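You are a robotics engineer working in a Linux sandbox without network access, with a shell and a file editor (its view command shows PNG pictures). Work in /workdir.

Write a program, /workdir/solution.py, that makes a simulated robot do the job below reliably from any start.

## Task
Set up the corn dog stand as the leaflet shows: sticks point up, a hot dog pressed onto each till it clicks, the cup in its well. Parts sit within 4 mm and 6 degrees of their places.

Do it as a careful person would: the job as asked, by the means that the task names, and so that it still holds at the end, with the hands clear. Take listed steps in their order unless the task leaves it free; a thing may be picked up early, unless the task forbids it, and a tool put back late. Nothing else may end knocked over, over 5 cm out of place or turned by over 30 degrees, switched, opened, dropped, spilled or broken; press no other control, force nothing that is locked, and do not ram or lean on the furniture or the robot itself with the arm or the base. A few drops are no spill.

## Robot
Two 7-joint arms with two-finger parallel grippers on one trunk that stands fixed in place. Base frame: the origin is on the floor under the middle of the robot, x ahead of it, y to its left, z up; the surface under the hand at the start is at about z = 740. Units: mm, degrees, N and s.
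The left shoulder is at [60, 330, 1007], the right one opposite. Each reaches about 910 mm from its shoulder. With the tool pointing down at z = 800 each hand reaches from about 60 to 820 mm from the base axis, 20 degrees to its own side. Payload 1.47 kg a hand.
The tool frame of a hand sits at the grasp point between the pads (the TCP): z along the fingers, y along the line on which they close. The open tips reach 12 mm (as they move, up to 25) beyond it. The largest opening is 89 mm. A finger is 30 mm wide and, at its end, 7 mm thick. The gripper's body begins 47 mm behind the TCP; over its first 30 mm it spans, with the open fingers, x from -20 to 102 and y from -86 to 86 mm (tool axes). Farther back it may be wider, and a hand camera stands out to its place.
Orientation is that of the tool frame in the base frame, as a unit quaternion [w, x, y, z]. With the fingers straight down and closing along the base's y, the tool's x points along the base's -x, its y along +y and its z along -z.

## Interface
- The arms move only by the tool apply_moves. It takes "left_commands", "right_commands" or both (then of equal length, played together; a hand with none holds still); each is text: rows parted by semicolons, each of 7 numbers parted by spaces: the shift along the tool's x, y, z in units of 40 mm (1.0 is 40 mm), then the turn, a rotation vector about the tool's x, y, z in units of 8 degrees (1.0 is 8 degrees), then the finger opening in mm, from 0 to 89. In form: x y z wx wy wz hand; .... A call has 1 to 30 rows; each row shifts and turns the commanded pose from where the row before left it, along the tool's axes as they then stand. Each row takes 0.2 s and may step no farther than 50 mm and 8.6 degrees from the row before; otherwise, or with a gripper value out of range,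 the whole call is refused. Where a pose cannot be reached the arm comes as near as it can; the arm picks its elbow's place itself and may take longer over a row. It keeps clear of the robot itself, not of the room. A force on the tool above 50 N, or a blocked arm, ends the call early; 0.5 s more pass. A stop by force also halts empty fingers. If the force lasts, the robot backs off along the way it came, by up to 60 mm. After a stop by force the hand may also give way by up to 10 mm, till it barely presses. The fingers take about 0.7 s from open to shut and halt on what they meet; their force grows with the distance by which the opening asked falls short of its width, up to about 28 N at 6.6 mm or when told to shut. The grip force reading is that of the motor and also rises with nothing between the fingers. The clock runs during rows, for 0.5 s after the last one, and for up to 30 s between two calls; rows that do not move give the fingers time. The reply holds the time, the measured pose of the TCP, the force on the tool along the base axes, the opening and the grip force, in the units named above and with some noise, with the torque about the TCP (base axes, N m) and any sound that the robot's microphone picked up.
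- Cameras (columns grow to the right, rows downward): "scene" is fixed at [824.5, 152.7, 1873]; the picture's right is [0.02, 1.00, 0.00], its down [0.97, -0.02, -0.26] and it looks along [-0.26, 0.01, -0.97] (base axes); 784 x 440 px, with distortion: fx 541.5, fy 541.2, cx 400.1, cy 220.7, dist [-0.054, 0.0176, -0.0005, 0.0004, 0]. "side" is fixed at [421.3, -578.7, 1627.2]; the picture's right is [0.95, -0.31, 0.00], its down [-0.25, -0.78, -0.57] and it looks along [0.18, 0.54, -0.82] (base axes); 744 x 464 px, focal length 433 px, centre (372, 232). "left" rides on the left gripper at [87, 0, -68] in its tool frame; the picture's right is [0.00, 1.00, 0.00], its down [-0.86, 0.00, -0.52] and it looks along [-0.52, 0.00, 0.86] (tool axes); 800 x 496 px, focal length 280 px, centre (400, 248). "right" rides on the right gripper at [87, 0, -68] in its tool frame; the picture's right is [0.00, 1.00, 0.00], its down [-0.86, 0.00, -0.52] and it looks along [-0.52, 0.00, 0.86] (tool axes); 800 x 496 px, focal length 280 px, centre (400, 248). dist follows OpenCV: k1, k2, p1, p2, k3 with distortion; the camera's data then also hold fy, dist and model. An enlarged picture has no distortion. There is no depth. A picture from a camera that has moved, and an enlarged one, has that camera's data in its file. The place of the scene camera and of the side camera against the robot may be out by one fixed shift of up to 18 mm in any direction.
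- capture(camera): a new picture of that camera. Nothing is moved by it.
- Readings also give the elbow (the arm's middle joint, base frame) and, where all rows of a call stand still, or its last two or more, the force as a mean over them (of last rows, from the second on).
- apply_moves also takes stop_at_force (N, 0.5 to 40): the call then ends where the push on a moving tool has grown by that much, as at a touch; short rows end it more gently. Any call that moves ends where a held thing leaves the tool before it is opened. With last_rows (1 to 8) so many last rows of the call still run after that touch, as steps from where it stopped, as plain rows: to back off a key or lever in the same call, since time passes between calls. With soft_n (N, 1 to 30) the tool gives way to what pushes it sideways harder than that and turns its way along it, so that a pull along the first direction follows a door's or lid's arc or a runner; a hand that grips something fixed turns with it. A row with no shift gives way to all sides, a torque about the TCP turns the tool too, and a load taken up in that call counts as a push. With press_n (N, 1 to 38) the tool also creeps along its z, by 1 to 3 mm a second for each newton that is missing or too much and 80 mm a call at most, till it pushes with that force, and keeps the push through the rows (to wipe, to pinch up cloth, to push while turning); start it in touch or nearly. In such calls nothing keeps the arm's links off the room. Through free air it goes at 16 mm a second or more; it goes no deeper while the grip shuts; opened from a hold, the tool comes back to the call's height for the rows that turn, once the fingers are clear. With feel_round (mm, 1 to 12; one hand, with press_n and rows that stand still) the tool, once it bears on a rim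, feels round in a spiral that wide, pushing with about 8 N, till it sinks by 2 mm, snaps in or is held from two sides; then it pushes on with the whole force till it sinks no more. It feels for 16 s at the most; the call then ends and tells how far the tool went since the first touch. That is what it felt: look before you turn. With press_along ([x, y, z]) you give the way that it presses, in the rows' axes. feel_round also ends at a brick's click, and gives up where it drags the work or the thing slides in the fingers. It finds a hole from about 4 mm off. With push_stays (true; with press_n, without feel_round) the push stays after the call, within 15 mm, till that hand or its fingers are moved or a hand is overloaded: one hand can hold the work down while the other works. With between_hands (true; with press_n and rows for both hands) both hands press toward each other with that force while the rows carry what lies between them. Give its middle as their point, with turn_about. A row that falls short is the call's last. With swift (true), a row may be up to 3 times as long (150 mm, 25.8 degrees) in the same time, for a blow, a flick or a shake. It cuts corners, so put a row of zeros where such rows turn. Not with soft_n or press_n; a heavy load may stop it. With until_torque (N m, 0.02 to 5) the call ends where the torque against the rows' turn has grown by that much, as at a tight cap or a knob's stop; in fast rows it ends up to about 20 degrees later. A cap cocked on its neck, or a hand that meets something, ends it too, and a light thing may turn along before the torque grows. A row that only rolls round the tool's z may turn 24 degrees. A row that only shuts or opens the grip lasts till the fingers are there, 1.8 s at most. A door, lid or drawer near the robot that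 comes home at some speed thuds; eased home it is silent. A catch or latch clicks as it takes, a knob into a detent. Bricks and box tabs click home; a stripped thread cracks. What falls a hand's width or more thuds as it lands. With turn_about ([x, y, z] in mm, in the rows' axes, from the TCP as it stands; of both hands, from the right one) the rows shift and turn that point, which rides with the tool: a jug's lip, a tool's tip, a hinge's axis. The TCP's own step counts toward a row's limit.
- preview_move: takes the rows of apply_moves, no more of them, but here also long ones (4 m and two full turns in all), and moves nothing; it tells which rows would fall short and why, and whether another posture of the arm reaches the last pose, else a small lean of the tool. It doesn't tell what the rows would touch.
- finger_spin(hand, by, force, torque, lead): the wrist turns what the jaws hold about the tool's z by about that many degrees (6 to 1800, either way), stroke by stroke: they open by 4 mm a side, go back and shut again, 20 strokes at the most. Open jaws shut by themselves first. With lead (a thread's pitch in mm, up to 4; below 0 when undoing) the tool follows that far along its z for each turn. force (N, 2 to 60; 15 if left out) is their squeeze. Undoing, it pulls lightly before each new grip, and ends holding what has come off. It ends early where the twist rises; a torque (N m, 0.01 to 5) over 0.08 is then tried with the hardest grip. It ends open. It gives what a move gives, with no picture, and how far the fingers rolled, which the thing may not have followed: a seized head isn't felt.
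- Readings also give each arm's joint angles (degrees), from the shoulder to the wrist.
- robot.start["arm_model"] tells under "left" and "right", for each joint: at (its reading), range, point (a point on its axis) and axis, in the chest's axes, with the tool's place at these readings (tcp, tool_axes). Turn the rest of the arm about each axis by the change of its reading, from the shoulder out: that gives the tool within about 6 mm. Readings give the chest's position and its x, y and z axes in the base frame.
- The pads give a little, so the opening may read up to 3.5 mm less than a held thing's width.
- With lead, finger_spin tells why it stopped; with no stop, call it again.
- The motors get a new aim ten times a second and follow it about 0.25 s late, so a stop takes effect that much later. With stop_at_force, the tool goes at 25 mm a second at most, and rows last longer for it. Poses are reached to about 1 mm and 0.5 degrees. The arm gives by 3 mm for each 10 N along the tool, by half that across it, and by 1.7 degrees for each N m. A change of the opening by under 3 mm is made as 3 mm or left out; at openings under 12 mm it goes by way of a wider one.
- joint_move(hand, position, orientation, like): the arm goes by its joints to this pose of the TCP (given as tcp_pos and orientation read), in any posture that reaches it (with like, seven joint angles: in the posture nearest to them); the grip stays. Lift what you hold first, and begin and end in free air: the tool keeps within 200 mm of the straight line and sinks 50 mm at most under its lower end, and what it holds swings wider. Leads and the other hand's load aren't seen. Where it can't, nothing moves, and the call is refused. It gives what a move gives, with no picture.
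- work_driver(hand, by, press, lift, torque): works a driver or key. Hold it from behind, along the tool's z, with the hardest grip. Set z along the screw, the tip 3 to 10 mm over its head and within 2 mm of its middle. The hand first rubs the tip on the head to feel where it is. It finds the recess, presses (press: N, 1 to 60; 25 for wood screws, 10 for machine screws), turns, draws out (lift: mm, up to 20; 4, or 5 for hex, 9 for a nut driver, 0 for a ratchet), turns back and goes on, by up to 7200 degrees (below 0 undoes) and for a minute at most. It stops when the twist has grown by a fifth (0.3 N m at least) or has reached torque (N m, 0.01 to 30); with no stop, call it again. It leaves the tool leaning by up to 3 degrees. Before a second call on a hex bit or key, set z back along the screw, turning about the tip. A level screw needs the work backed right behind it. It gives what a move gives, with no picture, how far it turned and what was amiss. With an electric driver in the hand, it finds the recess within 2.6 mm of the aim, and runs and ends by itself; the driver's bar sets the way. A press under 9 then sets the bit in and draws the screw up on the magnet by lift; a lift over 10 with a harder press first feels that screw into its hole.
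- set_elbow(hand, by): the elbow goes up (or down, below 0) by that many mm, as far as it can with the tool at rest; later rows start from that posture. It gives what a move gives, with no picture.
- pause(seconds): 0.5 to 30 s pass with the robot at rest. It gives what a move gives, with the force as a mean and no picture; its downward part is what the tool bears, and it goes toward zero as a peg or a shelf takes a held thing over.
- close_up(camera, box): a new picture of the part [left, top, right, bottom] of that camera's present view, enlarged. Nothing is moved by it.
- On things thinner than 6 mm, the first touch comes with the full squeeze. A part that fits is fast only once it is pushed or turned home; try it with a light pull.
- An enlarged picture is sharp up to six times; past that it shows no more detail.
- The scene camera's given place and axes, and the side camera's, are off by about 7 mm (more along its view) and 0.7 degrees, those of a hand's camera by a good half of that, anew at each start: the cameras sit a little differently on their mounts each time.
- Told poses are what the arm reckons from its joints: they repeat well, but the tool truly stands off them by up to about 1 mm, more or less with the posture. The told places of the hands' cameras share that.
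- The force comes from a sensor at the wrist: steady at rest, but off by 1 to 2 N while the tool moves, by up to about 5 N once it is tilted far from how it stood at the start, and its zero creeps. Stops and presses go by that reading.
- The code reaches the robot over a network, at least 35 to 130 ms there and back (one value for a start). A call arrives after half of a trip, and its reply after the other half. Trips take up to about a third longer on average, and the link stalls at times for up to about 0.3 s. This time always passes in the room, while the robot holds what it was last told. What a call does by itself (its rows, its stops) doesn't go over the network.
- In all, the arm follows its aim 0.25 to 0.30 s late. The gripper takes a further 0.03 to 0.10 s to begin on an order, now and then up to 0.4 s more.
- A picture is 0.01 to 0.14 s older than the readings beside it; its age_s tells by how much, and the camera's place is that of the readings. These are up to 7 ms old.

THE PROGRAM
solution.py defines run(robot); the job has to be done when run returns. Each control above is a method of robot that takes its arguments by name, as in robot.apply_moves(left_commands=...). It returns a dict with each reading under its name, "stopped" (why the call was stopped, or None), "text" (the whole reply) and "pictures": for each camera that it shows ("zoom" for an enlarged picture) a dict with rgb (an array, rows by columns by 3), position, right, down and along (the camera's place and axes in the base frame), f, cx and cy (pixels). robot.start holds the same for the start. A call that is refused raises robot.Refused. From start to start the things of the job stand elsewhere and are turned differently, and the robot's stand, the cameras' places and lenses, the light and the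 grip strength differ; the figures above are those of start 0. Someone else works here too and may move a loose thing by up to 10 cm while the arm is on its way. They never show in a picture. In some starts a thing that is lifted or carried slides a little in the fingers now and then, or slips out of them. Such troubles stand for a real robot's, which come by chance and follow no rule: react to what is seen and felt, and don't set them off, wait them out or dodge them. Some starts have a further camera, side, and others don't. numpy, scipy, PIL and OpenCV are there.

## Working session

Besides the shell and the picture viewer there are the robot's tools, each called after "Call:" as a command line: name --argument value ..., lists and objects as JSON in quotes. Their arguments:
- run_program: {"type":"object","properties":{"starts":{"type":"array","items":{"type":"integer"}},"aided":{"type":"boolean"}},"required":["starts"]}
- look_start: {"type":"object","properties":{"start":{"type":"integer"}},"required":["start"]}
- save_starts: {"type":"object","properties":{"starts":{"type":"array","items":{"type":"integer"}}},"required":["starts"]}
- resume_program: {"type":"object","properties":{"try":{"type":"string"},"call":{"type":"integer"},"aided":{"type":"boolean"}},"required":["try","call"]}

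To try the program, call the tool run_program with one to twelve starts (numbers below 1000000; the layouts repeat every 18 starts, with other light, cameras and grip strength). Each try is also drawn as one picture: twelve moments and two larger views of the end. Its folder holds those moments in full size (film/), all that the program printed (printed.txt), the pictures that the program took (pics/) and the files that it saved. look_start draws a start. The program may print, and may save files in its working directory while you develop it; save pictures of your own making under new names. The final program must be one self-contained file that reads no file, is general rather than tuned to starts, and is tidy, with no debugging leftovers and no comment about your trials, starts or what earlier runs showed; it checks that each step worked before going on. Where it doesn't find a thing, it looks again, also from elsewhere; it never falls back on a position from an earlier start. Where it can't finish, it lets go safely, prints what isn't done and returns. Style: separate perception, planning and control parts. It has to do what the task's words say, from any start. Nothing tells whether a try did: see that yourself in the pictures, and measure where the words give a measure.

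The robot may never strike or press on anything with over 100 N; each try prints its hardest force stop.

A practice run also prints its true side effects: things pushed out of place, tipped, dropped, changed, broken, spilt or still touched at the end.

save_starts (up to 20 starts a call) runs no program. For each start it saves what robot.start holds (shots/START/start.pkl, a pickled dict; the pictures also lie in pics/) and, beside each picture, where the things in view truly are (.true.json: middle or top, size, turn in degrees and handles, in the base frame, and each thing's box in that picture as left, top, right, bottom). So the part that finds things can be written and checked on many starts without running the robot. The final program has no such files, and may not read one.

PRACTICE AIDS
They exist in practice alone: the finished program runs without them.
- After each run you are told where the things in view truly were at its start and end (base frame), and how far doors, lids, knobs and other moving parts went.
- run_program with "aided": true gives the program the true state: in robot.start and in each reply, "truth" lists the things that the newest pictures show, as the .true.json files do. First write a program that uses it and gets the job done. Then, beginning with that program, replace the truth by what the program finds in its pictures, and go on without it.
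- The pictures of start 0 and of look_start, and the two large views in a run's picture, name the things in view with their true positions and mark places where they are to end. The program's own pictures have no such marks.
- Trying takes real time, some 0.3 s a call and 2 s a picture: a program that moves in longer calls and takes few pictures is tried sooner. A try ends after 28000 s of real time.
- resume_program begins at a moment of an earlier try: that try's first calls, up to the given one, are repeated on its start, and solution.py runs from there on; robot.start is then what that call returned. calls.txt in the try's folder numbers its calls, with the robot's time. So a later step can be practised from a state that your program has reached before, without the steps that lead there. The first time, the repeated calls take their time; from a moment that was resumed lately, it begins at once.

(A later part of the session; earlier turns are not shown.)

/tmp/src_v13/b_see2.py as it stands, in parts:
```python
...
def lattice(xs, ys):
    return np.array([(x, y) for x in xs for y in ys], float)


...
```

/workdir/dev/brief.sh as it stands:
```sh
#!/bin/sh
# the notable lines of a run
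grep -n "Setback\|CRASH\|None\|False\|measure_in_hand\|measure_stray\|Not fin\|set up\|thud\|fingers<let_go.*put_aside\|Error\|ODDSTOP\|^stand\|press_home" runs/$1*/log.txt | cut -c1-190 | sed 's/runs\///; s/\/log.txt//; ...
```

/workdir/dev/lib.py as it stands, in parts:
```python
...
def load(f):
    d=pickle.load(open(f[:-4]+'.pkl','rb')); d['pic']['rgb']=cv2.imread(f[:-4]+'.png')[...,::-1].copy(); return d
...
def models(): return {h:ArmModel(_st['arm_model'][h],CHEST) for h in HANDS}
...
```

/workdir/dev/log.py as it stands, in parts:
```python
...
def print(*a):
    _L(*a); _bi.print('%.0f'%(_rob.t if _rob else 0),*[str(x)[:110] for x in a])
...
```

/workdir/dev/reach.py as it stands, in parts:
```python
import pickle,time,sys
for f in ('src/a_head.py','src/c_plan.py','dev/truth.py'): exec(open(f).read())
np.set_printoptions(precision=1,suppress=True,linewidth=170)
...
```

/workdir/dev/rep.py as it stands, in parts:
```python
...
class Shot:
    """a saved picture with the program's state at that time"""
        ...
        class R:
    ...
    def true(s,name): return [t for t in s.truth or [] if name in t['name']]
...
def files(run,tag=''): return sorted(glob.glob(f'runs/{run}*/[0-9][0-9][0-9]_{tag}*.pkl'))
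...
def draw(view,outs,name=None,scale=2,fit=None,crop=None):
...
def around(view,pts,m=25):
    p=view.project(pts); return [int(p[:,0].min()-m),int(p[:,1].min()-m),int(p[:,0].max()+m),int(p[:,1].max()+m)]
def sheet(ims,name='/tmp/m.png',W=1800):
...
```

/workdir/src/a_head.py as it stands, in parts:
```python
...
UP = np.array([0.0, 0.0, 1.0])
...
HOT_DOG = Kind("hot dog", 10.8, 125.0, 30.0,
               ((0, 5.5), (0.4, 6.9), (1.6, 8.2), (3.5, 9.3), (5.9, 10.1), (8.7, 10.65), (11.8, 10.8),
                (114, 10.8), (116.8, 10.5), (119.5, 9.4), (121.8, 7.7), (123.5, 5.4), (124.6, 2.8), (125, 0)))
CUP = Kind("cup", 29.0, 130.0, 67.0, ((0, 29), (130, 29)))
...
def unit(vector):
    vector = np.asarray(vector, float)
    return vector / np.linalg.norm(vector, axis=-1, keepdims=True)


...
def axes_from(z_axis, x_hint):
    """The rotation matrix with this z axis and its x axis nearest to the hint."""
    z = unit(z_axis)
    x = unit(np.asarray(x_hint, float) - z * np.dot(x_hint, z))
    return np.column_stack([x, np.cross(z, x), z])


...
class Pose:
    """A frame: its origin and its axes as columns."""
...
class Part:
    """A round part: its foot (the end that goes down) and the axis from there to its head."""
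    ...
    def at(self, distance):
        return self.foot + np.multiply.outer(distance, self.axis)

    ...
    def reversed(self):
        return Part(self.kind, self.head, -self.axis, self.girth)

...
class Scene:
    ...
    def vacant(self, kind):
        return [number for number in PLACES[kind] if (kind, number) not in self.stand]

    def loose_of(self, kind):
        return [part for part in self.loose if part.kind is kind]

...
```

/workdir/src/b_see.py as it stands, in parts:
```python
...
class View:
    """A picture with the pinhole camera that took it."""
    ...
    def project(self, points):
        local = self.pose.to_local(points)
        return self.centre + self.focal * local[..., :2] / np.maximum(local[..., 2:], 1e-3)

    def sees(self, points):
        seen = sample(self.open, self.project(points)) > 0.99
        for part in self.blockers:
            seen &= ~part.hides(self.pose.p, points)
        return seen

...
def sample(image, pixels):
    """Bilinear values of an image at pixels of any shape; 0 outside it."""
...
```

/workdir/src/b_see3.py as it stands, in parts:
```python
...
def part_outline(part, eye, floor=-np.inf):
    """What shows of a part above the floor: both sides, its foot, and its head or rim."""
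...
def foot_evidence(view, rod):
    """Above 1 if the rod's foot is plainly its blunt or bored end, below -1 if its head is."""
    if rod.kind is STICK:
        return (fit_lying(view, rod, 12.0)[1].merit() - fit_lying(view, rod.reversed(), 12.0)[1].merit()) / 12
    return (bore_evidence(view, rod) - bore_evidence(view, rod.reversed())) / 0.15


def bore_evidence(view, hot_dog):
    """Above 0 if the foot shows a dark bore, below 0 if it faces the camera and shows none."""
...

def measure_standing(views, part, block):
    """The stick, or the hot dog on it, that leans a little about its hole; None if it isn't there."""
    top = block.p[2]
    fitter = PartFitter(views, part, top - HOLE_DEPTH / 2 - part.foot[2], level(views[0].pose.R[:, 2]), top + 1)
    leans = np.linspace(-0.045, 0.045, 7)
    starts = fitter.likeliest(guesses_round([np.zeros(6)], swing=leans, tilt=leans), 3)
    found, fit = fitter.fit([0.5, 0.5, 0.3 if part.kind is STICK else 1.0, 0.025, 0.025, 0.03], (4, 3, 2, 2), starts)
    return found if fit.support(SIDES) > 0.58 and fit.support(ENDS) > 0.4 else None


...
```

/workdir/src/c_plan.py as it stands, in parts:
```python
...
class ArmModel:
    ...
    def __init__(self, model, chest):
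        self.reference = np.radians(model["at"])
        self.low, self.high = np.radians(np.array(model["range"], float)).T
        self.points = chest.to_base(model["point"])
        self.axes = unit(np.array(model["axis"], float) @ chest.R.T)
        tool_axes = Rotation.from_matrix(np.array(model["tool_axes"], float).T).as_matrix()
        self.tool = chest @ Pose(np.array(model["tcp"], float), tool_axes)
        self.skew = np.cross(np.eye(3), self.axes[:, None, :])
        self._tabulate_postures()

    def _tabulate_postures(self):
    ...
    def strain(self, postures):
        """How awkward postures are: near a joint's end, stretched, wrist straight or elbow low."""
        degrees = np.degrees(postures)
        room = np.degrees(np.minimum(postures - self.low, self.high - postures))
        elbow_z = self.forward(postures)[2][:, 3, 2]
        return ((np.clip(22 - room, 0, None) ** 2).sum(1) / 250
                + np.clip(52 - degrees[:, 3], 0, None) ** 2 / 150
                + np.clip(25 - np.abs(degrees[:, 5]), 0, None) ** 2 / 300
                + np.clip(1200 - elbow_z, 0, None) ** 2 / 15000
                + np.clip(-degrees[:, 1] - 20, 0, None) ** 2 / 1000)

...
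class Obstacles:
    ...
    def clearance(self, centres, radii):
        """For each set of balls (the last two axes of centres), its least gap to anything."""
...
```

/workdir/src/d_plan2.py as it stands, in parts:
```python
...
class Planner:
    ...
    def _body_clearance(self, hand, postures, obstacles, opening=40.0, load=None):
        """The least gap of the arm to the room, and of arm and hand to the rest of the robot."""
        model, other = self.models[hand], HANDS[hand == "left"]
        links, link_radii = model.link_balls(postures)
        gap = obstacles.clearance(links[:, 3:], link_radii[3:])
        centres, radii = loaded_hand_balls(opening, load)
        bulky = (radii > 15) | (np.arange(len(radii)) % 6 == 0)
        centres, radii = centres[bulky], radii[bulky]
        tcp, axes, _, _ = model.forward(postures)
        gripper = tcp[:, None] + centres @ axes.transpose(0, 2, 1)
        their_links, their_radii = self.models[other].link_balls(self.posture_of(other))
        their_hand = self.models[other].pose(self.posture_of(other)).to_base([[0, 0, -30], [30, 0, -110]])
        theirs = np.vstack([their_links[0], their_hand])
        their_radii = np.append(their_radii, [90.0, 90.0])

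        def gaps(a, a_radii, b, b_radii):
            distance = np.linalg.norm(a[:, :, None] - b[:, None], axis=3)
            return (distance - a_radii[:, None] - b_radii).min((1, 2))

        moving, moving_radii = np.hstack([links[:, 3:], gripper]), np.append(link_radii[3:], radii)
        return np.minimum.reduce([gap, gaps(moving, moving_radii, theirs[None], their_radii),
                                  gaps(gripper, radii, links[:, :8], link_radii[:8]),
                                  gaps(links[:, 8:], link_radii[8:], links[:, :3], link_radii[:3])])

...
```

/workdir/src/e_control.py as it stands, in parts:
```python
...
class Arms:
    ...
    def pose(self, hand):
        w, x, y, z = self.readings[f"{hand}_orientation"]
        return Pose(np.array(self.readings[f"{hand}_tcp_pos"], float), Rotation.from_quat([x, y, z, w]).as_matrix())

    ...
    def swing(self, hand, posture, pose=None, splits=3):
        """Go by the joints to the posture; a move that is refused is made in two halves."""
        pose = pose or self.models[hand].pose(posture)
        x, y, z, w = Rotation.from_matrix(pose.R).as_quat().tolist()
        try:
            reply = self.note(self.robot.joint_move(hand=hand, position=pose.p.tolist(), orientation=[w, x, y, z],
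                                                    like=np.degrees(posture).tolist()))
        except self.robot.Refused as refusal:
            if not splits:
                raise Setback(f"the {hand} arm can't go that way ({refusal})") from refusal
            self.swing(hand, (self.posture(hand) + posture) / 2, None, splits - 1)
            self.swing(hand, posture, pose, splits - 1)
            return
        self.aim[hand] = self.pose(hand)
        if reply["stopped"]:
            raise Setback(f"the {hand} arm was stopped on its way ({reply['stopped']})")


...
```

```bash
cd /workdir && python - <<'E'
p='src/c_plan.py'; s=open(p).read()
s=s.replace('''        self.skew = np.cross(np.eye(3), self.axes[:, None, :])
''','''        self.skew = np.cross(np.eye(3), self.axes[:, None, :])
        self.refused = []       # postures to which the robot has found no way
''')
s=s.replace('''        """How awkward postures are: near a joint's end, stretched, wrist straight or elbow low."""''','''        """How awkward postures are: near a joint's end, stretched, folded, wrist straight or elbow low."""''')
s=s.replace('''                + np.clip(52 - degrees[:, 3], 0, None) ** 2 / 150
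''','''                + np.clip(52 - degrees[:, 3], 0, None) ** 2 / 150
                + np.clip(degrees[:, 3] - 148, 0, None) ** 2 / 40
''')
open(p,'w').write(s)
p='src/d_plan2.py'; s=open(p).read()
s=s.replace('''        gap = obstacles.clearance(links[:, 3:], link_radii[3:])
''','''        gap = obstacles.clearance(links[:, 3:], link_radii[3:])
        for refused in model.refused:
            gap = np.minimum(gap, 3.0 * (np.degrees(np.abs(postures - refused).max(1)) - 8.0))
''')
open(p,'w').write(s)
p='src/e_control.py'; s=open(p).read()
s=s.replace('''            if not splits:
                raise''','''            if not splits:
                self.models[hand].refused.append(posture)
                raise''')
open(p,'w').write(s)
E
dev/brief.sh 015_start33 | cut -c1-170 | head -50
```

```text
158: . check_in_hand stick mid [ 551.9 -138.5 872. ] ax [ 0. -0. 57.] g0.98 err [-0.1 -0.5 1. ] tilt 0 | False 42/48 7/11 0/0 v[ 0.1 0. 0.9 -0. -0. -1.7] 
167: . measure_in_hand stick mid [ 552. -138. 870.1] ax [ 0. -0. 57.] g0.99 err [-0. -0. -0.9] tilt 0 99/100 17/22 11/11 v[-0.3 0. -1. 0.1 0.2 -1. ] 
331: . measure_in_hand hot dog mid [552.6 82. 977.4] ax [-1. 0. 57.] g0.95 err [-0.4 0. -0.6] tilt 1 97/101 18/22 18/22 v[-1.2 0.1 -2. -0. -1.1 0.4] 
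374: . measure_in_hand hot dog mid [530.5 24.3 975. ] ax [ 7. -2. 57.] g0.91 err [-0.5 0.3 -1. ] tilt 7 90/102 20/22 18/22 v[ 0.1 0. -2.3 -0. -0.4 0.9] 
394: . check_in_hand hot dog mid [ 660.5 -366. 760.2] ax [-29. 50. 0.] g0.94 err [-1.5 2. 0.2] tilt 90 | False 53/58 10/11 3/11 v[-0.2 -0.1 -0.4 0.2 0. 0.3] 
418: . measure_in_hand hot dog mid [664.5 -93.9 975.6] ax [-2. 7. 57.] g0.97 err [0.5 0.1 2.6] tilt 172 102/103 18/22 17/22 v[-0.5 0. -0.8 -0.2 -0.3 0.1] 
435: . measure_in_hand hot dog mid [ 647.7 -100.5 976.4] ax [-1. 8. 57.] g0.98 err [-0.3 2.5 2.4] tilt 172 103/106 21/22 12/22 v[ 1.4 -0.1 -0.5 0. 0.1 1.5] (1.5s)
442:Setback: the hot dog doesn't go in.
472:stand [4.3 5.1] 8
611: . measure_in_hand hot dog mid [ 626.5 -180.2 975.3] ax [-2. 7. 57.] g0.96 err [ 0.5 -2.2 2.3] tilt 172 99/102 17/22 18/22 v[-1.6 0.1 -1.3 -0. -0.4 -0.3] 
621: 390 623.4 fingers<let_go r [ 577.1 -112.6 891.5] F [-0.2 0.9 0.1] w 29.6 0.1 thud
624: 393 628.3 J approach_hot_dog<press_home r [ 610.2 -169.1 1008.4] F [ 0.1 0.3 -0.3] w 0.0 22.5 
625: 394 629.4 J approach_hot_dog<press_home r [ 590.4 -109.8 1003.3] F [ 0.3 0.5 -0.4] w 0.0 22.7 
628: 396 630.7 press_home<fill_next r [ 567.4 -94.9 1004.7] F [ 0. 0.3 -0.3] w 0.0 23.0 
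629: 397 634.1 press_home<fill_next r [567.6 -95. 972.5] F [-0.2 0.3 -0.1] w 0.0 22.6 
630: 398 635.3 press_home<fill_next r [ 567.4 -95. 1005. ] F [-0.1 0.2 -0.5] w 0.0 22.8 
631:Setback: the hot dog isn't on its stick.
652: . measure_standing None 54/145 8/20 18/22 v[ 0.2 -0.2 0.6 2.1 3.7 -1.6] 
653:stand [4.6 4.8 5.1 4.9] 10
676: . measure_stray hot dog mid [500.9 9.1 753.3] ax [-13. 56. -0.] g1.00 err [-1.1 1.1 3.3] tilt 90 147/148 14/22 15/22 v[ 2.5 -0. 1.7 1.1 -0.3 -0.5] (2.2s)
753:stand [4.6 4.6 5.1 5.2 4.9 5.1] 12
807: . measure_cup None 36/38 0/0 18/60 v[ 0.6 1.1 0.3 0. -0. -0. ] 
808:Setback: the cup isn't where it was.
825: . measure_cup None 37/38 0/0 16/60 v[ 0.7 0.6 0.3 0. -0.1 -0. ] 
826:Setback: the cup isn't where it was.
842: . measure_cup None 36/37 0/0 16/60 v[ 0.3 0.9 0.2 0. -0. -0. ] 
843:Setback: the cup isn't where it was.
859: . measure_cup None 38/38 0/0 19/60 v[-0.2 1.2 0.5 0. -0. -0. ] 
860:Setback: the cup isn't where it was.
876: . measure_cup None 37/38 0/0 19/60 v[ 0.4 0.5 0.6 0. -0. -0. ] 
877:Setback: the cup isn't where it was.
893: . measure_cup None 37/38 0/0 16/60 v[ 0.3 0.8 0.6 0. -0.1 -0. ] 
894:Setback: the cup isn't where it was.
895:Not finished: a step failed again and again. Not set in: 0 stick(s), 0 hot dog(s), 1 cup(s); not pressed home: 0 hot dog(s).
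```

```bash
cd /workdir && grep -n "foot_evidence\|with_foot_first\|rods_on_tray\|measure_lying hot" runs/015_start33/log.txt | sed -n 1,32p | cut -c1-150; sed -n 595,622p runs/015_start33/log.txt | cut -c1-170
```

```text
23:   14   26.0 J rods_on_tray<examine_rods r [ 627.  -318.8  873.7] F [-0.2 -0.1  0. ] w 88.7 0.1  
24:   15        PIC 006_rods_on_tray right
27:        . measure_lying hot dog mid [ 660.  -367.4  760. ] ax [-29.  49.   0.] g1.01 err [-1.   0.6  0. ] tilt 90 66/74 11/11 9/11 v[-0.3  0.4  0.3
28:        . foot_evidence 0.00  
29:   16   29.3 J with_foot_first<rods_on_tray r [ 804.9 -370.4  932.9] F [0.  0.3 0.2] w 88.7 0.1  
30:   17   31.3 J with_foot_first<rods_on_tray r [ 651.8 -456.5  894.2] F [-0.3  0.1 -0.2] w 88.7 0.0  
31:   18        PIC 007_with_foot_first right
32:        . foot_evidence -0.83  
33:   19   34.1 J with_foot_first<rods_on_tray r [ 612.3 -290.1  894.3] F [-0.1  0.3  0.2] w 88.7 0.1  
34:   20        PIC 008_with_foot_first right
35:        . foot_evidence 2.19  
36:        . measure_lying hot dog mid [ 660.  -367.4  759.8] ax [-29.  49.   0.] g1.01 err [-1.   0.6 -0.2] tilt 90 68/74 11/11 10/11 v[-0.2  0.  -0.
37:        . measure_lying hot dog mid [ 697.4 -345.5  760.2] ax [-29.  49.  -0.] g1.00 err [-0.6  0.5  0.2] tilt 90 71/74 11/11 8/11 v[-0.1 -0.5  3.2
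38:        . foot_evidence 0.00  
39:        . foot_evidence 0.00  
40:        . foot_evidence 1.08  
41:        . measure_lying hot dog mid [ 697.4 -345.5  760.1] ax [-29.  49.  -0.] g1.01 err [-0.6  0.5  0.1] tilt 90 72/74 11/11 8/11 v[-0.1  0.  -0. 
42:        . measure_lying hot dog mid [ 622.7 -389.2  760.1] ax [-29.  49.   0.] g1.00 err [-1.3  0.8  0.1] tilt 90 71/74 11/11 8/11 v[-0.2  1.6  1.8
43:        . foot_evidence 0.00  
44:        . foot_evidence -0.88  
45:        . foot_evidence 0.14  
46:   21   37.2 J with_foot_first<rods_on_tray r [ 627.4 -501.6  876.9] F [0.1 0.  0.1] w 88.7 0.1  
47:   22        PIC 009_with_foot_first right
48:        . foot_evidence -1.46  
49:        . measure_lying hot dog mid [ 623.6 -390.8  760.1] ax [ 29. -49.   0.] g1.00 err [-0.4 -0.8  0.1] tilt 90 71/74 11/11 11/11 v[-0.  -0.   1.
50:        . measure_lying hot dog mid [ 734.8 -323.7  760.3] ax [-29.  49.  -0.] g0.99 err [-0.2  0.3  0.3] tilt 90 71/74 11/11 8/11 v[ 0.  -0.8 -1.2
51:        . foot_evidence 0.00  
52:        . foot_evidence 0.00  
53:        . foot_evidence 1.38  
54:        . foot_evidence -1.68  
55:   23   38.6 J with_foot_first<rods_on_tray r [ 726.2 -413.2  894.1] F [ 0.1 -0.7 -0.1] w 88.7 0.1  
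56:   24        PIC 010_with_foot_first right
        . measure_standing stick mid [572.3 -96.8 820.9] ax [ 0. -0. 57.] g1.01 err [ 0.3  0.2 -0.1] tilt 0 79/79 0/0 22/22 v[ 0.  -0.2  0.   0.  -0.3  0.6] 
  370  589.1 press_on<set_in        r [ 577.5 -114.4  986.2] F [ 0.1  0.4 -0.8] w 20.4 28.3  
  371  590.3 press_on<set_in        r [ 577.7 -113.8  980.9] F [-0.3  0.   0.5] w 20.4 27.8 STOP 3  
  372  591.3 press_on<set_in        r [ 577.4 -114.1  998.4] F [-0.1  0.1 -1.1] w 20.4 28.5  
  373  592.9 J bring_near<set_in    r [ 630.1 -192.5  998.8] F [ 0.   0.7 -0.4] w 20.4 28.1  
  374        PIC 096_bring_near right
        . measure_block [617.3   2.2 775.9] 65.5 | 1.00  
        . check_in_hand hot dog mid [ 626.1 -178.5  976.5] ax [-2.  8. 57.] g0.97 err [ 0.1 -0.5  2.5] tilt 172 | True 45/49 11/11 9/11 v[ 0.1 -0.   0.2  0.  -0.   0.1] 
  375  595.3 J measure_load<set_in  l [ 560.1  412.1 1056.2] F [ 0.2 -0.2  0.3] w 88.7 0.0  
  376  597.2 J measure_load<set_in  l [ 477.6 -178.8 1080.8] F [ 0.   0.  -1.1] w 88.7 0.0  
  377  598.4 J measure_load<set_in  l [ 477.9 -178.3  950. ] F [ 0.2  0.2 -1.3] w 88.7 0.1  
  378        PIC 097_measure_load left
  379  599.7 J park<measure_load    l [ 478.4 -177.6 1079.8] F [ 0.5  0.2 -1.3] w 88.7 0.1  
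  380  602.4 J park<measure_load    l [ 559.8  411.6 1055.9] F [ 0.3 -0.1  0.3] w 88.7 0.1  
  381  605.0 J park<measure_load    l [ 340.6  620.3 1072. ] F [ 0.2 -0.2  0. ] w 88.7 0.0  
        . measure_block [617.8   4.7 776. ] 65.5 | 0.95  
        . measure_in_hand hot dog mid [ 626.5 -180.2  975.3] ax [-2.  7. 57.] g0.96 err [ 0.5 -2.2  2.3] tilt 172 99/102 17/22 18/22 v[-1.6  0.1 -1.3 -0.  -0.4 -0.3] 
  382  608.7 press_on<set_in        r [ 575.8 -112.4  999.7] F [ 0.4  0.  -0.7] w 20.4 27.9  
  383        PIC 098_press_on right
        . measure_standing stick mid [572.1 -96.6 821. ] ax [-0.  0. 57.] g1.00 err [ 0.1  0.4 -0. ] tilt 0 78/78 0/0 22/22 v[ 0.  -0.2  0.  -0.1  0.2  0.3] 
  384  610.2 press_on<set_in        r [ 575.2 -110.1  987.2] F [ 0.2  0.2 -0.7] w 20.4 27.3  
  385  612.0 press_on<set_in        r [ 575.6 -108.7  964.1] F [-0.2  0.4 -0.2] w 20.4 27.8  
  386  615.4 press_on<set_in        r [ 575.1 -108.9  918. ] F [-0.9  2.9 -0.3] w 20.4 28.0 STOP 14 
  387  618.4 push_till_click<press_on r [ 575.5 -109.   894.9] F [-1.2  3.9  1.1] w 20.4 28.1  
  388  621.3 push_till_click<press_on r [ 578.  -106.1  890.4] F [-1.   1.8  1. ] w 20.4 27.9 STOP 12 
  389  622.2 press_on<set_in        r [ 576.1 -110.5  891.4] F [-1.   3.8  0.6] w 20.4 28.2  
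  390  623.4 fingers<let_go         r [ 577.1 -112.6  891.5] F [-0.2  0.9  0.1] w 29.6 0.1  thud
  391  625.2 let_go<press_on        r [ 590.6 -163.5  909.4] F [ 0.   0.  -0.5] w 29.6 0.1  
```

```bash
cd /workdir && cat > /tmp/a.py <<'E'
exec(open('/workdir/dev/rep.py').read())
ims=[]
for n in (7,8,9,10):
    s=Shot('015_start33',n); P=np.array([t['centre'] for t in s.true('hot dog')],float)
    b=around(s.view,np.vstack([P+[35,-60,0],P-[35,-60,0]]),15); b=[max(b[0],0),max(b[1],0),min(b[2],800),min(b[3],496)]
    ims.append(cv2.resize(s.view.rgb[b[1]:b[3],b[0]:b[2]].astype(np.uint8),None,fx=2.2,fy=2.2,interpolation=cv2.INTER_CUBIC))
    print(n,s.view.pose.p,s.view.pose.R[:,2])
sheet(ims)
E
python /tmp/a.py
```

```text
7 [ 721.3 -525.2  934. ] [-0.4  0.7 -0.6]
8 [ 562.6 -197.6  904.6] [ 0.4 -0.8 -0.5]
9 [ 700.4 -575.4  895.8] [-0.4  0.8 -0.5]
10 [ 796.5 -481.7  932.9] [-0.4  0.7 -0.6]
```

View /tmp/m.png

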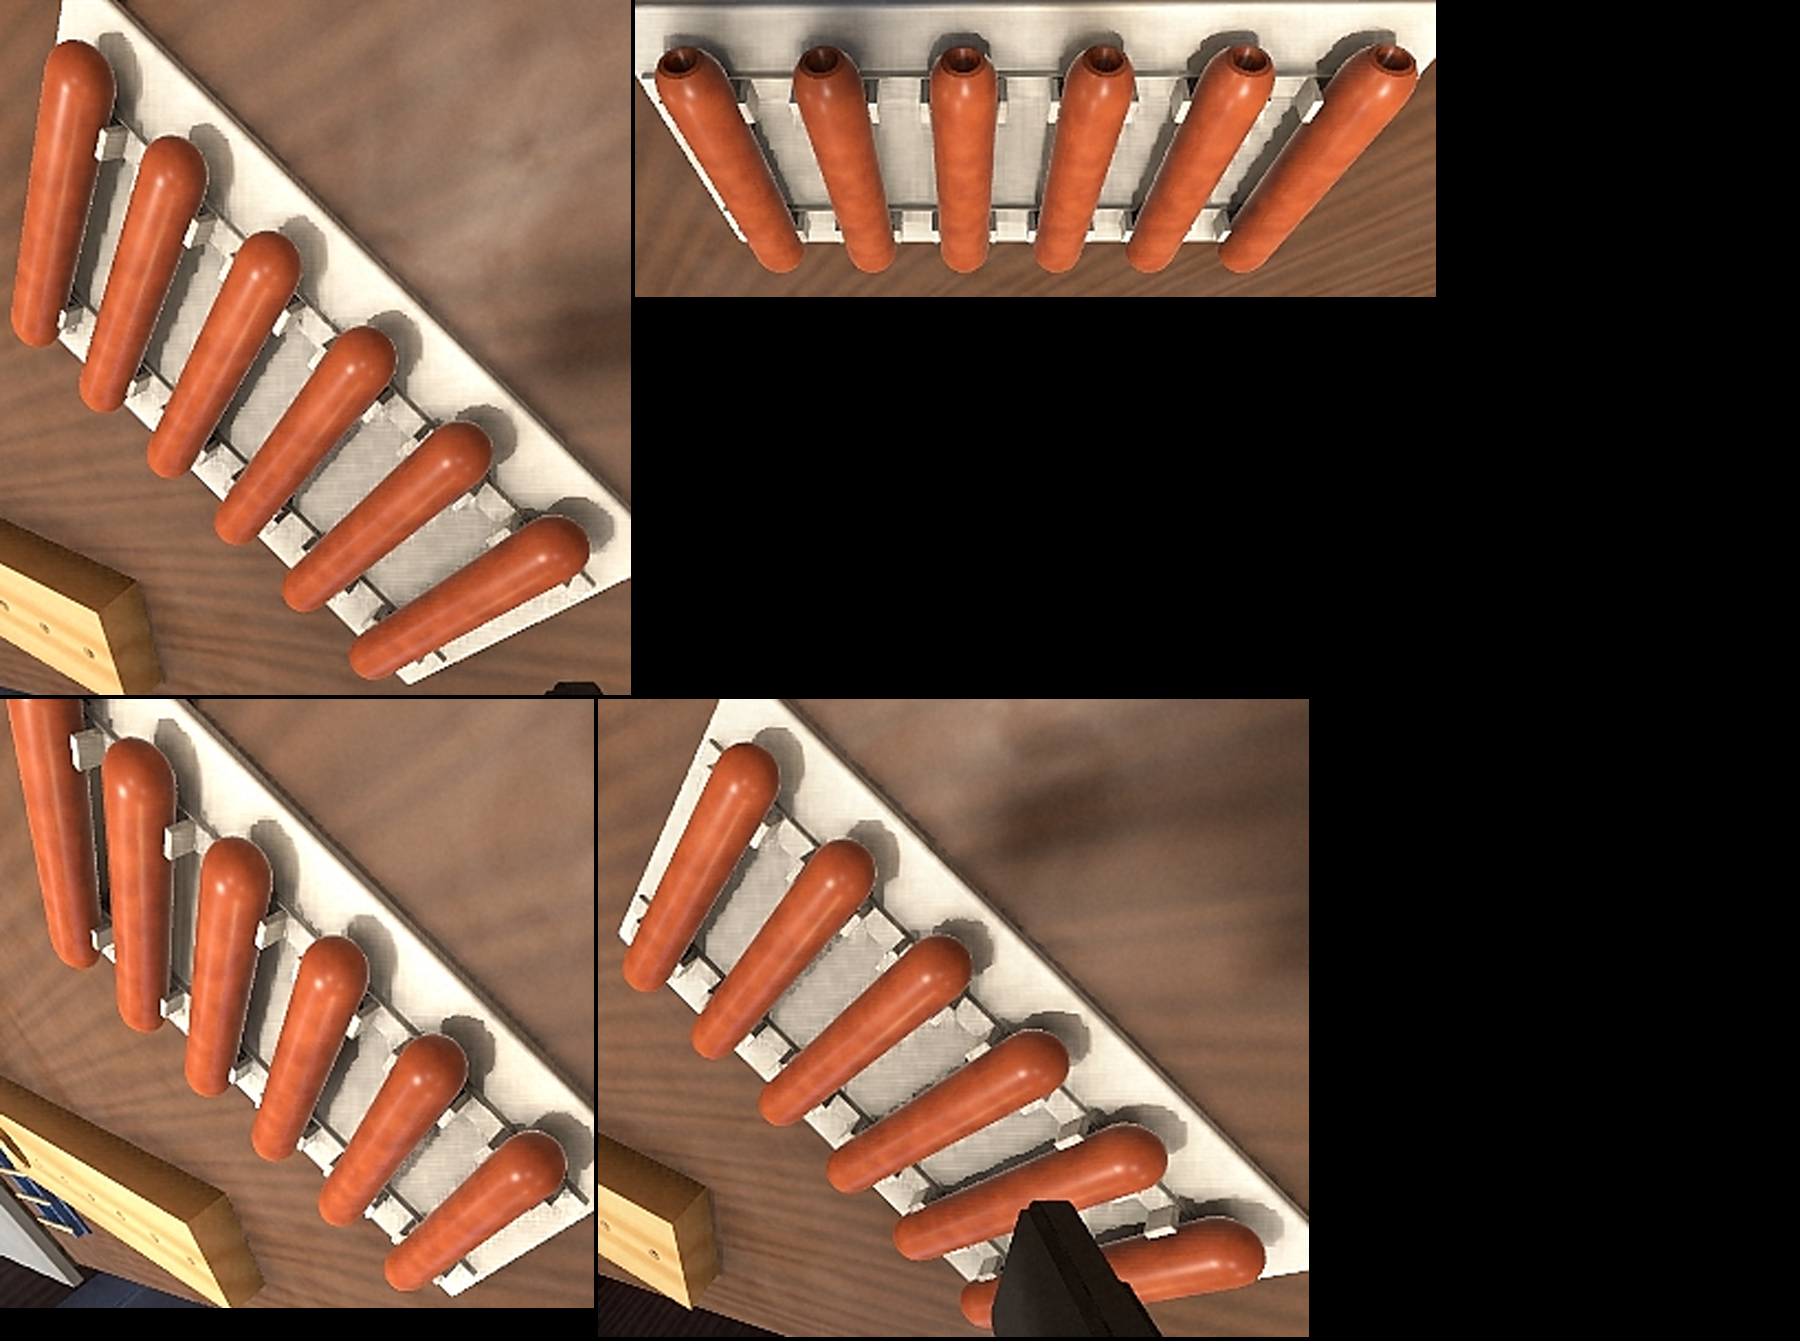

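```bash
cd /workdir && cat > /tmp/a.py <<'E'
exec(open('/workdir/dev/rep.py').read())
D=[]
for r in sorted(glob.glob('runs/01[2-5]_start*')):
    r=r[5:]; fs=sorted(glob.glob(f'runs/{r}/[0-9][0-9][0-9]_*.pkl'))
    for i,f in enumerate(fs[:22]):
        if 'with_foot_first' not in f: continue
        try: s=Shot(r,f)
        except Exception as e: continue
        if s.camera!='right': continue
        for g in fs[i+1:i+8]:
            t=Shot(r,g); rods=t.scene.loose_of(HOT_DOG)
            if len(rods)==6: break
        else: continue
        D.append((r,f,s.view,rods))
print(len(D))
def plain(v): return dict(rgb=v.rgb.astype(np.uint8),open=v.open>0.5,pose=(v.pose.p,v.pose.R),focal=v.focal,centre=v.centre)
pickle.dump([(r,f,plain(v),[(p.foot,p.axis) for p in rods]) for r,f,v,rods in D],open('/tmp/bore.pkl','wb'))
E
python /tmp/a.py; cat > /tmp/b.py <<'E'
exec(open('/workdir/dev/rep.py').read())
D=[]
for r,f,v,rods in pickle.load(open('/tmp/bore.pkl','rb')):
    V=View.__new__(View); V.rgb=v['rgb'].astype(np.float32); V.open=v['open'].astype(np.float32); V.pose=Pose(*v['pose']); V.focal=v['focal']; V.centre=v['centre']; V.blockers=()
    for foot,axis in rods:
        p=Part(HOT_DOG,foot,axis)
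        for lab,q in ((1,p),(0,p.reversed())):
            c=-unit(V.pose.p-q.foot)@q.axis
            if c>0.5 and V.sees(q.foot[None]+np.array([[0,0,8],[0,0,-8]])).all(): D.append((r,lab,V,q,c))
def patch(V,q,n=48,R=12):
    up=unit(UP-q.axis*q.axis[2]); side=np.cross(q.axis,up); g=np.linspace(R,-R,n)
    return sample(V.rgb,V.project(q.foot+g[:,None,None]*up+g[None,:,None]*side)).astype(np.uint8)
E
cat > /tmp/c.py <<'E'
exec(open('/tmp/b.py').read())
print(len(D),sum(d[1] for d in D))
D.sort(key=lambda d:(d[1],bore_evidence(d[2],d[3])))
sheet([patch(d[2],d[3],56) for d in D])
print(np.round([bore_evidence(d[2],d[3])/.15 for d in D],1))
E
python /tmp/c.py
```

```text
38
193 22
[-3.5 -2.7 -2.6 -2.3 -2.3 -2.3 -2.3 -2.3 -2.2 -2.2 -2.2 -2.2 -2.2 -2.2 -2.2 -2.1 -2.1 -2.1 -2.1 -2.  -2.  -1.9 -1.9 -1.9 -1.9 -1.8 -1.8 -1.8 -1.8 -1.8 -1.8 -1.7 -1.7 -1.7 -1.7 -1.7 -1.7
 -1.7 -1.7 -1.7 -1.7 -1.6 -1.6 -1.6 -1.6 -1.6 -1.6 -1.6 -1.6 -1.5 -1.5 -1.5 -1.5 -1.5 -1.5 -1.5 -1.5 -1.5 -1.5 -1.4 -1.4 -1.4 -1.4 -1.4 -1.4 -1.4 -1.4 -1.4 -1.4 -1.3 -1.3 -1.3 -1.3 -1.3
 -1.3 -1.3 -1.3 -1.3 -1.3 -1.3 -1.3 -1.3 -1.3 -1.3 -1.2 -1.2 -1.2 -1.2 -1.2 -1.2 -1.2 -1.2 -1.2 -1.2 -1.2 -1.2 -1.2 -1.2 -1.2 -1.2 -1.1 -1.1 -1.1 -1.1 -1.1 -1.1 -1.1 -1.1 -1.1 -1.1 -1.1
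 -1.1 -1.1 -1.  -1.  -1.  -1.  -1.  -1.  -1.  -1.  -1.  -1.  -1.  -1.  -1.  -1.  -0.9 -0.9 -0.9 -0.9 -0.9 -0.9 -0.9 -0.9 -0.9 -0.9 -0.9 -0.8 -0.8 -0.8 -0.8 -0.8 -0.8 -0.8 -0.8 -0.8 -0.7
 -0.7 -0.7 -0.7 -0.7 -0.7 -0.6 -0.6 -0.6 -0.6 -0.6 -0.6 -0.6 -0.6 -0.6 -0.6 -0.5 -0.4 -0.4 -0.3 -0.2 -0.1  0.2  0.2 -2.1 -1.7 -1.3 -1.2 -0.9 -0.6 -0.2  0.1  0.1  0.4  0.5  0.6  1.   1.
  1.1  1.1  1.2  1.2  1.5  1.5  1.6  1.7]
```

View /tmp/m.png

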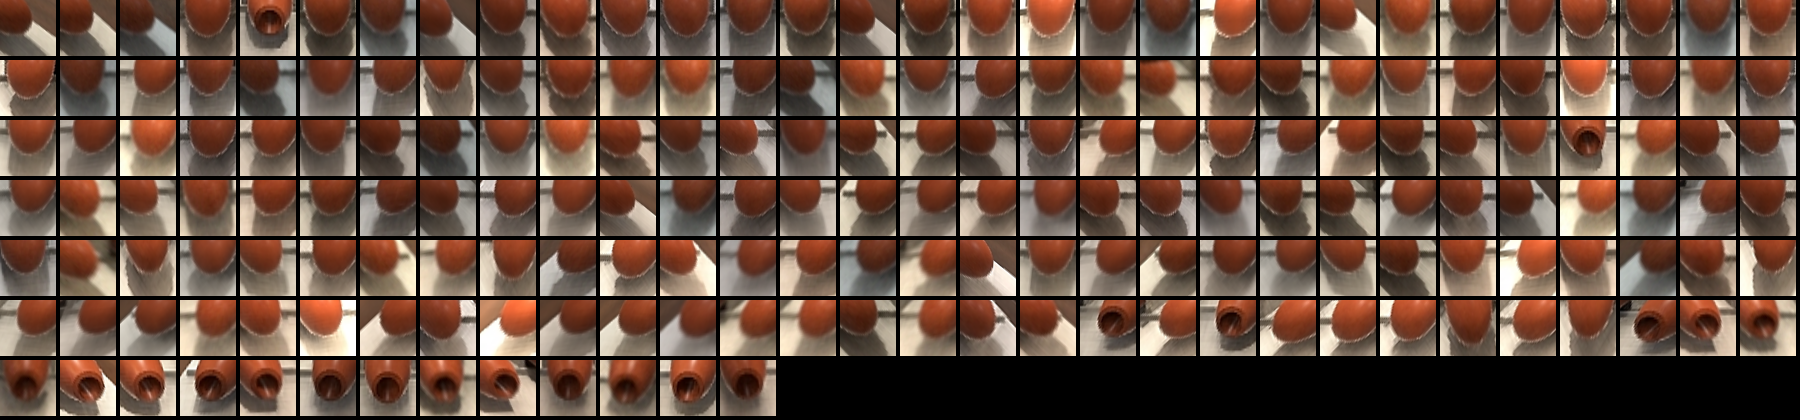

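```bash
cd /workdir && cat > /tmp/c.py <<'E'
exec(open('/tmp/b.py').read())
def feat(V,q,w=1.5):
    toward=V.pose.p-q.foot; axes=axes_from(q.axis,toward)
    ang=np.radians(np.arange(-60,61,15)); sp=np.column_stack([np.cos(ang),np.sin(ang)])@axes[:,:2].T
    rs=np.arange(1.0,10.1,0.5)
    prof=np.log(sample(V.rgb[...,0],V.project(q.foot+rs[None,:,None]*sp[:,None]))+8)
    k=int(w/.5)
    rise=prof[:,k:]-prof[:,:-k]
    return np.median(rise.max(1)-np.median(rise,1))
def feat2(V,q):
    toward=V.pose.p-q.foot; axes=axes_from(q.axis,toward)
    g=lattice(np.arange(0,9.1,0.75),np.arange(-3.75,3.8,.75))
    v=np.log(sample(V.rgb[...,0],V.project(q.foot+g@axes[:,:2].T))+8)
    A=np.column_stack([np.ones(len(g)),g,g**2,g.prod(1)])
    return np.median(np.abs(v-A@np.linalg.lstsq(A,v,rcond=None)[0]))
rng=np.random.default_rng(0)
F=np.array([[feat(d[2],d[3]),feat(d[2],d[3],2.5),feat2(d[2],d[3])] for d in D]); o=np.argsort(F[:,2])
np.set_printoptions(precision=3)
print(F[o[-24:]].T); print(F[o[:-15]].max(0),np.median(F[o[:-15]],0))
sheet([patch(D[i][2],D[i][3],80) for i in o[-44:]])
for sh in (-2.5,-1.5,1.5,2.5):
    G=np.array([[feat(d[2],q),feat(d[2],q,2.5),feat2(d[2],q)] for d in D for q in [Part(HOT_DOG,d[3].at(sh)+rng.normal(0,.6,3),d[3].axis)]])
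    print(sh,G[o[:-15]].max(0),G[o[-15:]].min(0))
E
python /tmp/c.py
```

```text
[[0.028 0.043 0.058 0.059 0.562 0.433 0.499 0.592 0.517 0.528 0.74  0.672 0.634 0.956 0.821 0.574 0.639 0.48  0.471 0.66  0.88  0.608 0.824 0.563]
 [0.039 0.046 0.071 0.077 0.529 0.541 0.413 0.569 0.522 0.459 0.554 0.689 0.533 0.667 0.724 0.574 0.463 0.51  0.508 0.542 0.68  0.601 0.79  0.647]
 [0.027 0.027 0.036 0.039 0.088 0.098 0.102 0.107 0.107 0.112 0.115 0.116 0.117 0.119 0.123 0.127 0.129 0.134 0.138 0.141 0.142 0.144 0.164 0.189]]
[0.592 0.569 0.107] [0.036 0.041 0.012]
-2.5 [0.691 0.825 0.146] [0.368 0.385 0.08 ]
-1.5 [0.776 0.651 0.139] [0.387 0.398 0.102]
1.5 [0.618 0.576 0.138] [0.423 0.302 0.067]
2.5 [0.67  0.657 0.094] [0.394 0.337 0.064]
```

View /tmp/m.png

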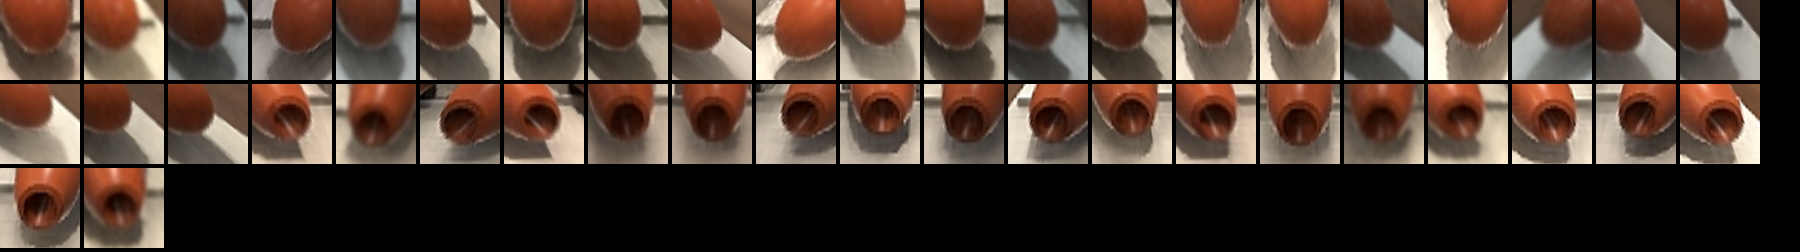

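```bash
cd /workdir && sed -i 's/-15/-20/g; s/^sheet.*//' /tmp/c.py && python /tmp/c.py | tail -5
```

```text
[0.08  0.09  0.039] [0.036 0.041 0.011]
-2.5 [0.382 0.234 0.146] [0.368 0.385 0.08 ]
-1.5 [0.14  0.163 0.12 ] [0.387 0.398 0.089]
1.5 [0.065 0.083 0.022] [0.423 0.302 0.067]
2.5 [0.069 0.084 0.027] [0.394 0.337 0.059]
```

```bash
cd /workdir && python - <<'E'
p='src/b_see3.py'; s=open(p).read()
old=s[s.index("    return (bore_evidence(view, rod) - bore"):s.index("def measure_standing")]
new='''    return bore_evidence(view, rod) - bore_evidence(view, rod.reversed())


def bore_evidence(view, hot_dog):
    """Above 1 if the foot shows the sharp rim of a dark bore, a little below 0 if it is in view and smooth."""
    toward, angles = view.pose.p - hot_dog.foot, np.radians(np.arange(-60, 61, 15))
    spokes = np.column_stack([np.cos(angles), np.sin(angles)]) @ axes_from(hot_dog.axis, toward)[:, :2].T
    points = hot_dog.foot + spokes[:, None] * np.arange(2.5, 10.1, 0.5)[:, None]
    if unit(toward) @ hot_dog.axis > -0.5 or not view.sees(points.reshape(-1, 3)).all():
        return 0.0
    shades = np.log(sample(view.rgb[..., 0], view.project(points)) + 8.0)
    rises = shades[:, 3:] - shades[:, :-3]
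    rim = np.median(rises.max(1) - np.median(rises, 1))
    return float(np.clip((rim - 0.2) / 0.12, -0.45, 2.0))


'''
s=s.replace(old,new); open(p,'w').write(s)
E
cat >> /tmp/c.py <<'E'
for sh in (-3.5,-2.5,-1.5,0,1.5,2.5,3.5):
    G=np.array([bore_evidence(d[2],q) for d in D for q in [Part(HOT_DOG,d[3].at(sh)+rng.normal(0,.6,3),d[3].axis)]])
    print(sh,np.sort(G[o[:-20]])[-4:],np.sort(G[o[-20:]])[:5])
E
python /tmp/c.py | tail -7; dev/brief.sh 015_start31 | cut -c1-170 | head -20;  dev/brief.sh 015_start22 | cut -c1-170 | head -20
```

```text
-3.5 [0.    0.    0.    0.562] [-0.239  0.     0.316  0.888  1.026]
-2.5 [-0.45  0.    0.    0.  ] [0.    1.03  1.465 1.708 1.724]
-1.5 [-0.45 -0.45 -0.45  0.  ] [1.163 1.201 1.679 1.863 2.   ]
0 [-0.45 -0.45 -0.45 -0.45] [1.819 2.    2.    2.    2.   ]
1.5 [-0.45 -0.45 -0.45 -0.45] [1.233 1.568 1.572 1.744 2.   ]
2.5 [-0.45 -0.45 -0.45 -0.45] [0.571 0.656 0.719 0.865 0.865]
3.5 [-0.45 -0.45 -0.45 -0.45] [0.046 0.124 0.303 0.523 0.707]
156: . measure_standing None 46/59 0/0 0/0 v[ 0. 0.2 -0. -0.2 0. -0.5] 
168:stand [] 2
179: . check_in_hand stick mid [530.8 315.3 760.7] ax [ 0. -57. -0.] g1.00 err [-0.2 -0.7 -0.3] tilt 90 | False 47/48 11/11 0/0 v[-0.1 -0.2 -1.4 -0.1 0. -0.4] 
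193: . measure_standing None 56/57 0/0 0/0 v[ 0. 0.2 -0. -0.3 0.2 -1.3] 
206:stand [] 3
217: . check_in_hand stick mid [574.4 314.5 761. ] ax [ -0. -57. -0.] g1.00 err [-0.6 -0.5 -0. ] tilt 90 | False 47/50 11/11 0/0 v[-0.1 -0.2 -0.9 -0.1 0. 0.4] 
261:Setback: the stick isn't where it was.
392: . measure_in_hand hot dog mid [453.5 39.6 979.2] ax [-0. -0. 57.] g0.93 err [ 0.5 -1.4 1.2] tilt 1 86/101 21/22 16/18 v[-1.2 -0. 0.1 -0. -0.2 -0.9] 
412: . check_in_hand hot dog mid [ 509.4 -283.6 759.4] ax [ -3. -57. -0.] g0.93 err [ 0.4 -0.6 -0.6] tilt 90 | False 44/57 11/11 10/10 v[-0.1 -0.1 -1.1 0.2 0. -0.7] 
497:stand [4.6 4.9 5.1 4.4 2.3 3.3] 12
512: 326 517.2 fingers<straighten r [547.7 110.3 910.7] F [-0.4 -0.4 -0.6] w 21.3 3.7 ODDSTOP stopped in row 2 (right hand): the held thing left the tool; the commanded p
562: . measure_cup None 36/40 0/0 19/60 v[-0.4 0.2 0.9 -0. 0. -0. ] 
563:Setback: the cup isn't where it was.
578: . measure_cup None 38/40 0/0 16/60 v[-1.6 -1.9 0.7 -0. 0. -0. ] 
579:Setback: the cup isn't where it was.
593: . measure_cup None 36/40 0/0 17/60 v[-0.5 -0.6 0.8 0. 0. -0. ] 
594:Setback: the cup isn't where it was.
608: . measure_cup None 23/40 0/0 21/60 v[-2.5 -0.4 0.2 -0. 0. -0. ] 
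609:Setback: the cup isn't where it was.
623: . measure_cup None 21/39 0/0 19/60 v[-3.6 -1.4 -0. -0. 0. 0. ] 
247: . check_in_hand stick mid [496.8 102.5 870.2] ax [ 2. -8. 57.] g0.99 err [-0.2 -0.5 1.2] tilt 7 | False 44/53 11/11 5/5 v[-0.1 -0.1 1.1 -0.2 -0. -1.6] 
254: . measure_in_hand stick mid [496.7 103. 869.7] ax [ 1. -7. 57.] g0.98 err [-0.3 0. 0.7] tilt 7 103/110 22/22 17/18 v[-0.9 -0.2 0.6 -0.1 -1. -2.7] 
379: 240 397.6 take<fetch r [ 659.1 -202.3 837.8] F [ 0.9 -1.5 0. ] w 0.0 21.6 ODDSTOP stopped in row 6 (right hand): the held thing left the tool; the commanded pose is 
380:Setback: the hot dog isn't in the fingers.
476:stand [3.8 5.4 5.1 5.1 5.2 4.9] 12
484: 307 513.2 fingers<straighten r [728.7 99.6 914.4] F [ 0.6 -1.9 -0.8] w 21.1 1.9 ODDSTOP stopped in row 2 (right hand): the held thing left the tool; the commanded po
536:== CHOOSE cup right [766.3 -48.2 805.2] direct False cost 0.2 lean 60 foot [55. 0. 97.3] (3.6s)
546: . check_in_hand cup mid [767.5 -47.4 805.9] ax [-0. -0. 57.] g1.01 err [0.5 0.6 0.9] tilt 0 | False 46/50 11/11 23/54 v[ 0.4 0.1 0.5 -0.1 -0.1 0.6] 
557: . measure_cup None 56/74 4/11 31/60 v[ 1.5 -2.3 -0.1 -0. -0. -0. ] 
558: . measure_cup None 35/74 5/11 18/48 v[ 0.1 -7.2 -0. -0. 0. -0. ] 
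559: . measure_cup None 54/74 5/11 31/60 v[ 1.6 -2. -0.1 -0. -0. -0. ] 
566:== CHOOSE cup right [520. -41.7 805.3] direct False cost 0.1 lean 60 foot [55. 0. 97.3] (5.8s)
574: . check_in_hand cup mid [520.2 -41.3 808.2] ax [ 0. 0. 57.] g1.00 err [-0.8 -0.3 3.2] tilt 0 | False 46/50 11/11 22/59 v[-0.3 0.1 2.7 0.1 0.1 -0.3] 
585: . measure_cup None 50/74 4/11 31/60 v[ 1.7 -1.4 -0.1 -0. -0. -0. ] 
586: . measure_cup None 39/74 6/11 17/48 v[ 0. -7. 0. 0. -0. 0.] 
587: . measure_cup None 50/74 4/11 31/60 v[ 1.6 -0.5 -0.1 -0. -0. -0. ] 
594:== CHOOSE cup right [520.3 -41.2 805.3] direct False cost 0.1 lean 60 foot [55. 0. 97.3] (5.8s)
602: . check_in_hand cup mid [520. -40.2 806.2] ax [ 0. -0. 57.] g1.00 err [-1. 0.8 1.2] tilt 0 | False 46/50 8/11 16/50 v[ 0.3 0.1 1.1 -0. -0.1 -0.1] 
610:Setback: the cup can't be taken so that it can be set in.
622:== CHOOSE cup right [521. -41.2 805.3] direct False cost 0.1 lean 60 foot [55. -0. 97.3] (5.6s)
```

```bash
cd /workdir && cat > /tmp/a.py <<'E'
exec(open('/workdir/dev/rep.py').read())
ims=[]
for r in ('015_start22','015_start31','015_start33','015_start18','015_start25'):
    fs=files(r,'examine_cup')[:2]+[f for f in files(r,'take') if Shot(r,f).scene.vacant(HOT_DOG)==[]][:1]
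    for f in fs:
        s=Shot(r,f); t=s.true('cup')
        if not t: continue
        c=Part(CUP,np.array(t[0]['centre'],float)-65*UP,UP)
        o=part_outline(c,s.view.pose.p); b=around(s.view,o.points,14); b=[max(b[0],0),max(b[1],0),min(b[2],800),min(b[3],496)]
        ims.append(draw(s.view,[],scale=2,crop=b)); 
sheet(ims)
E
python /tmp/a.py
```

```text
(no output)
```

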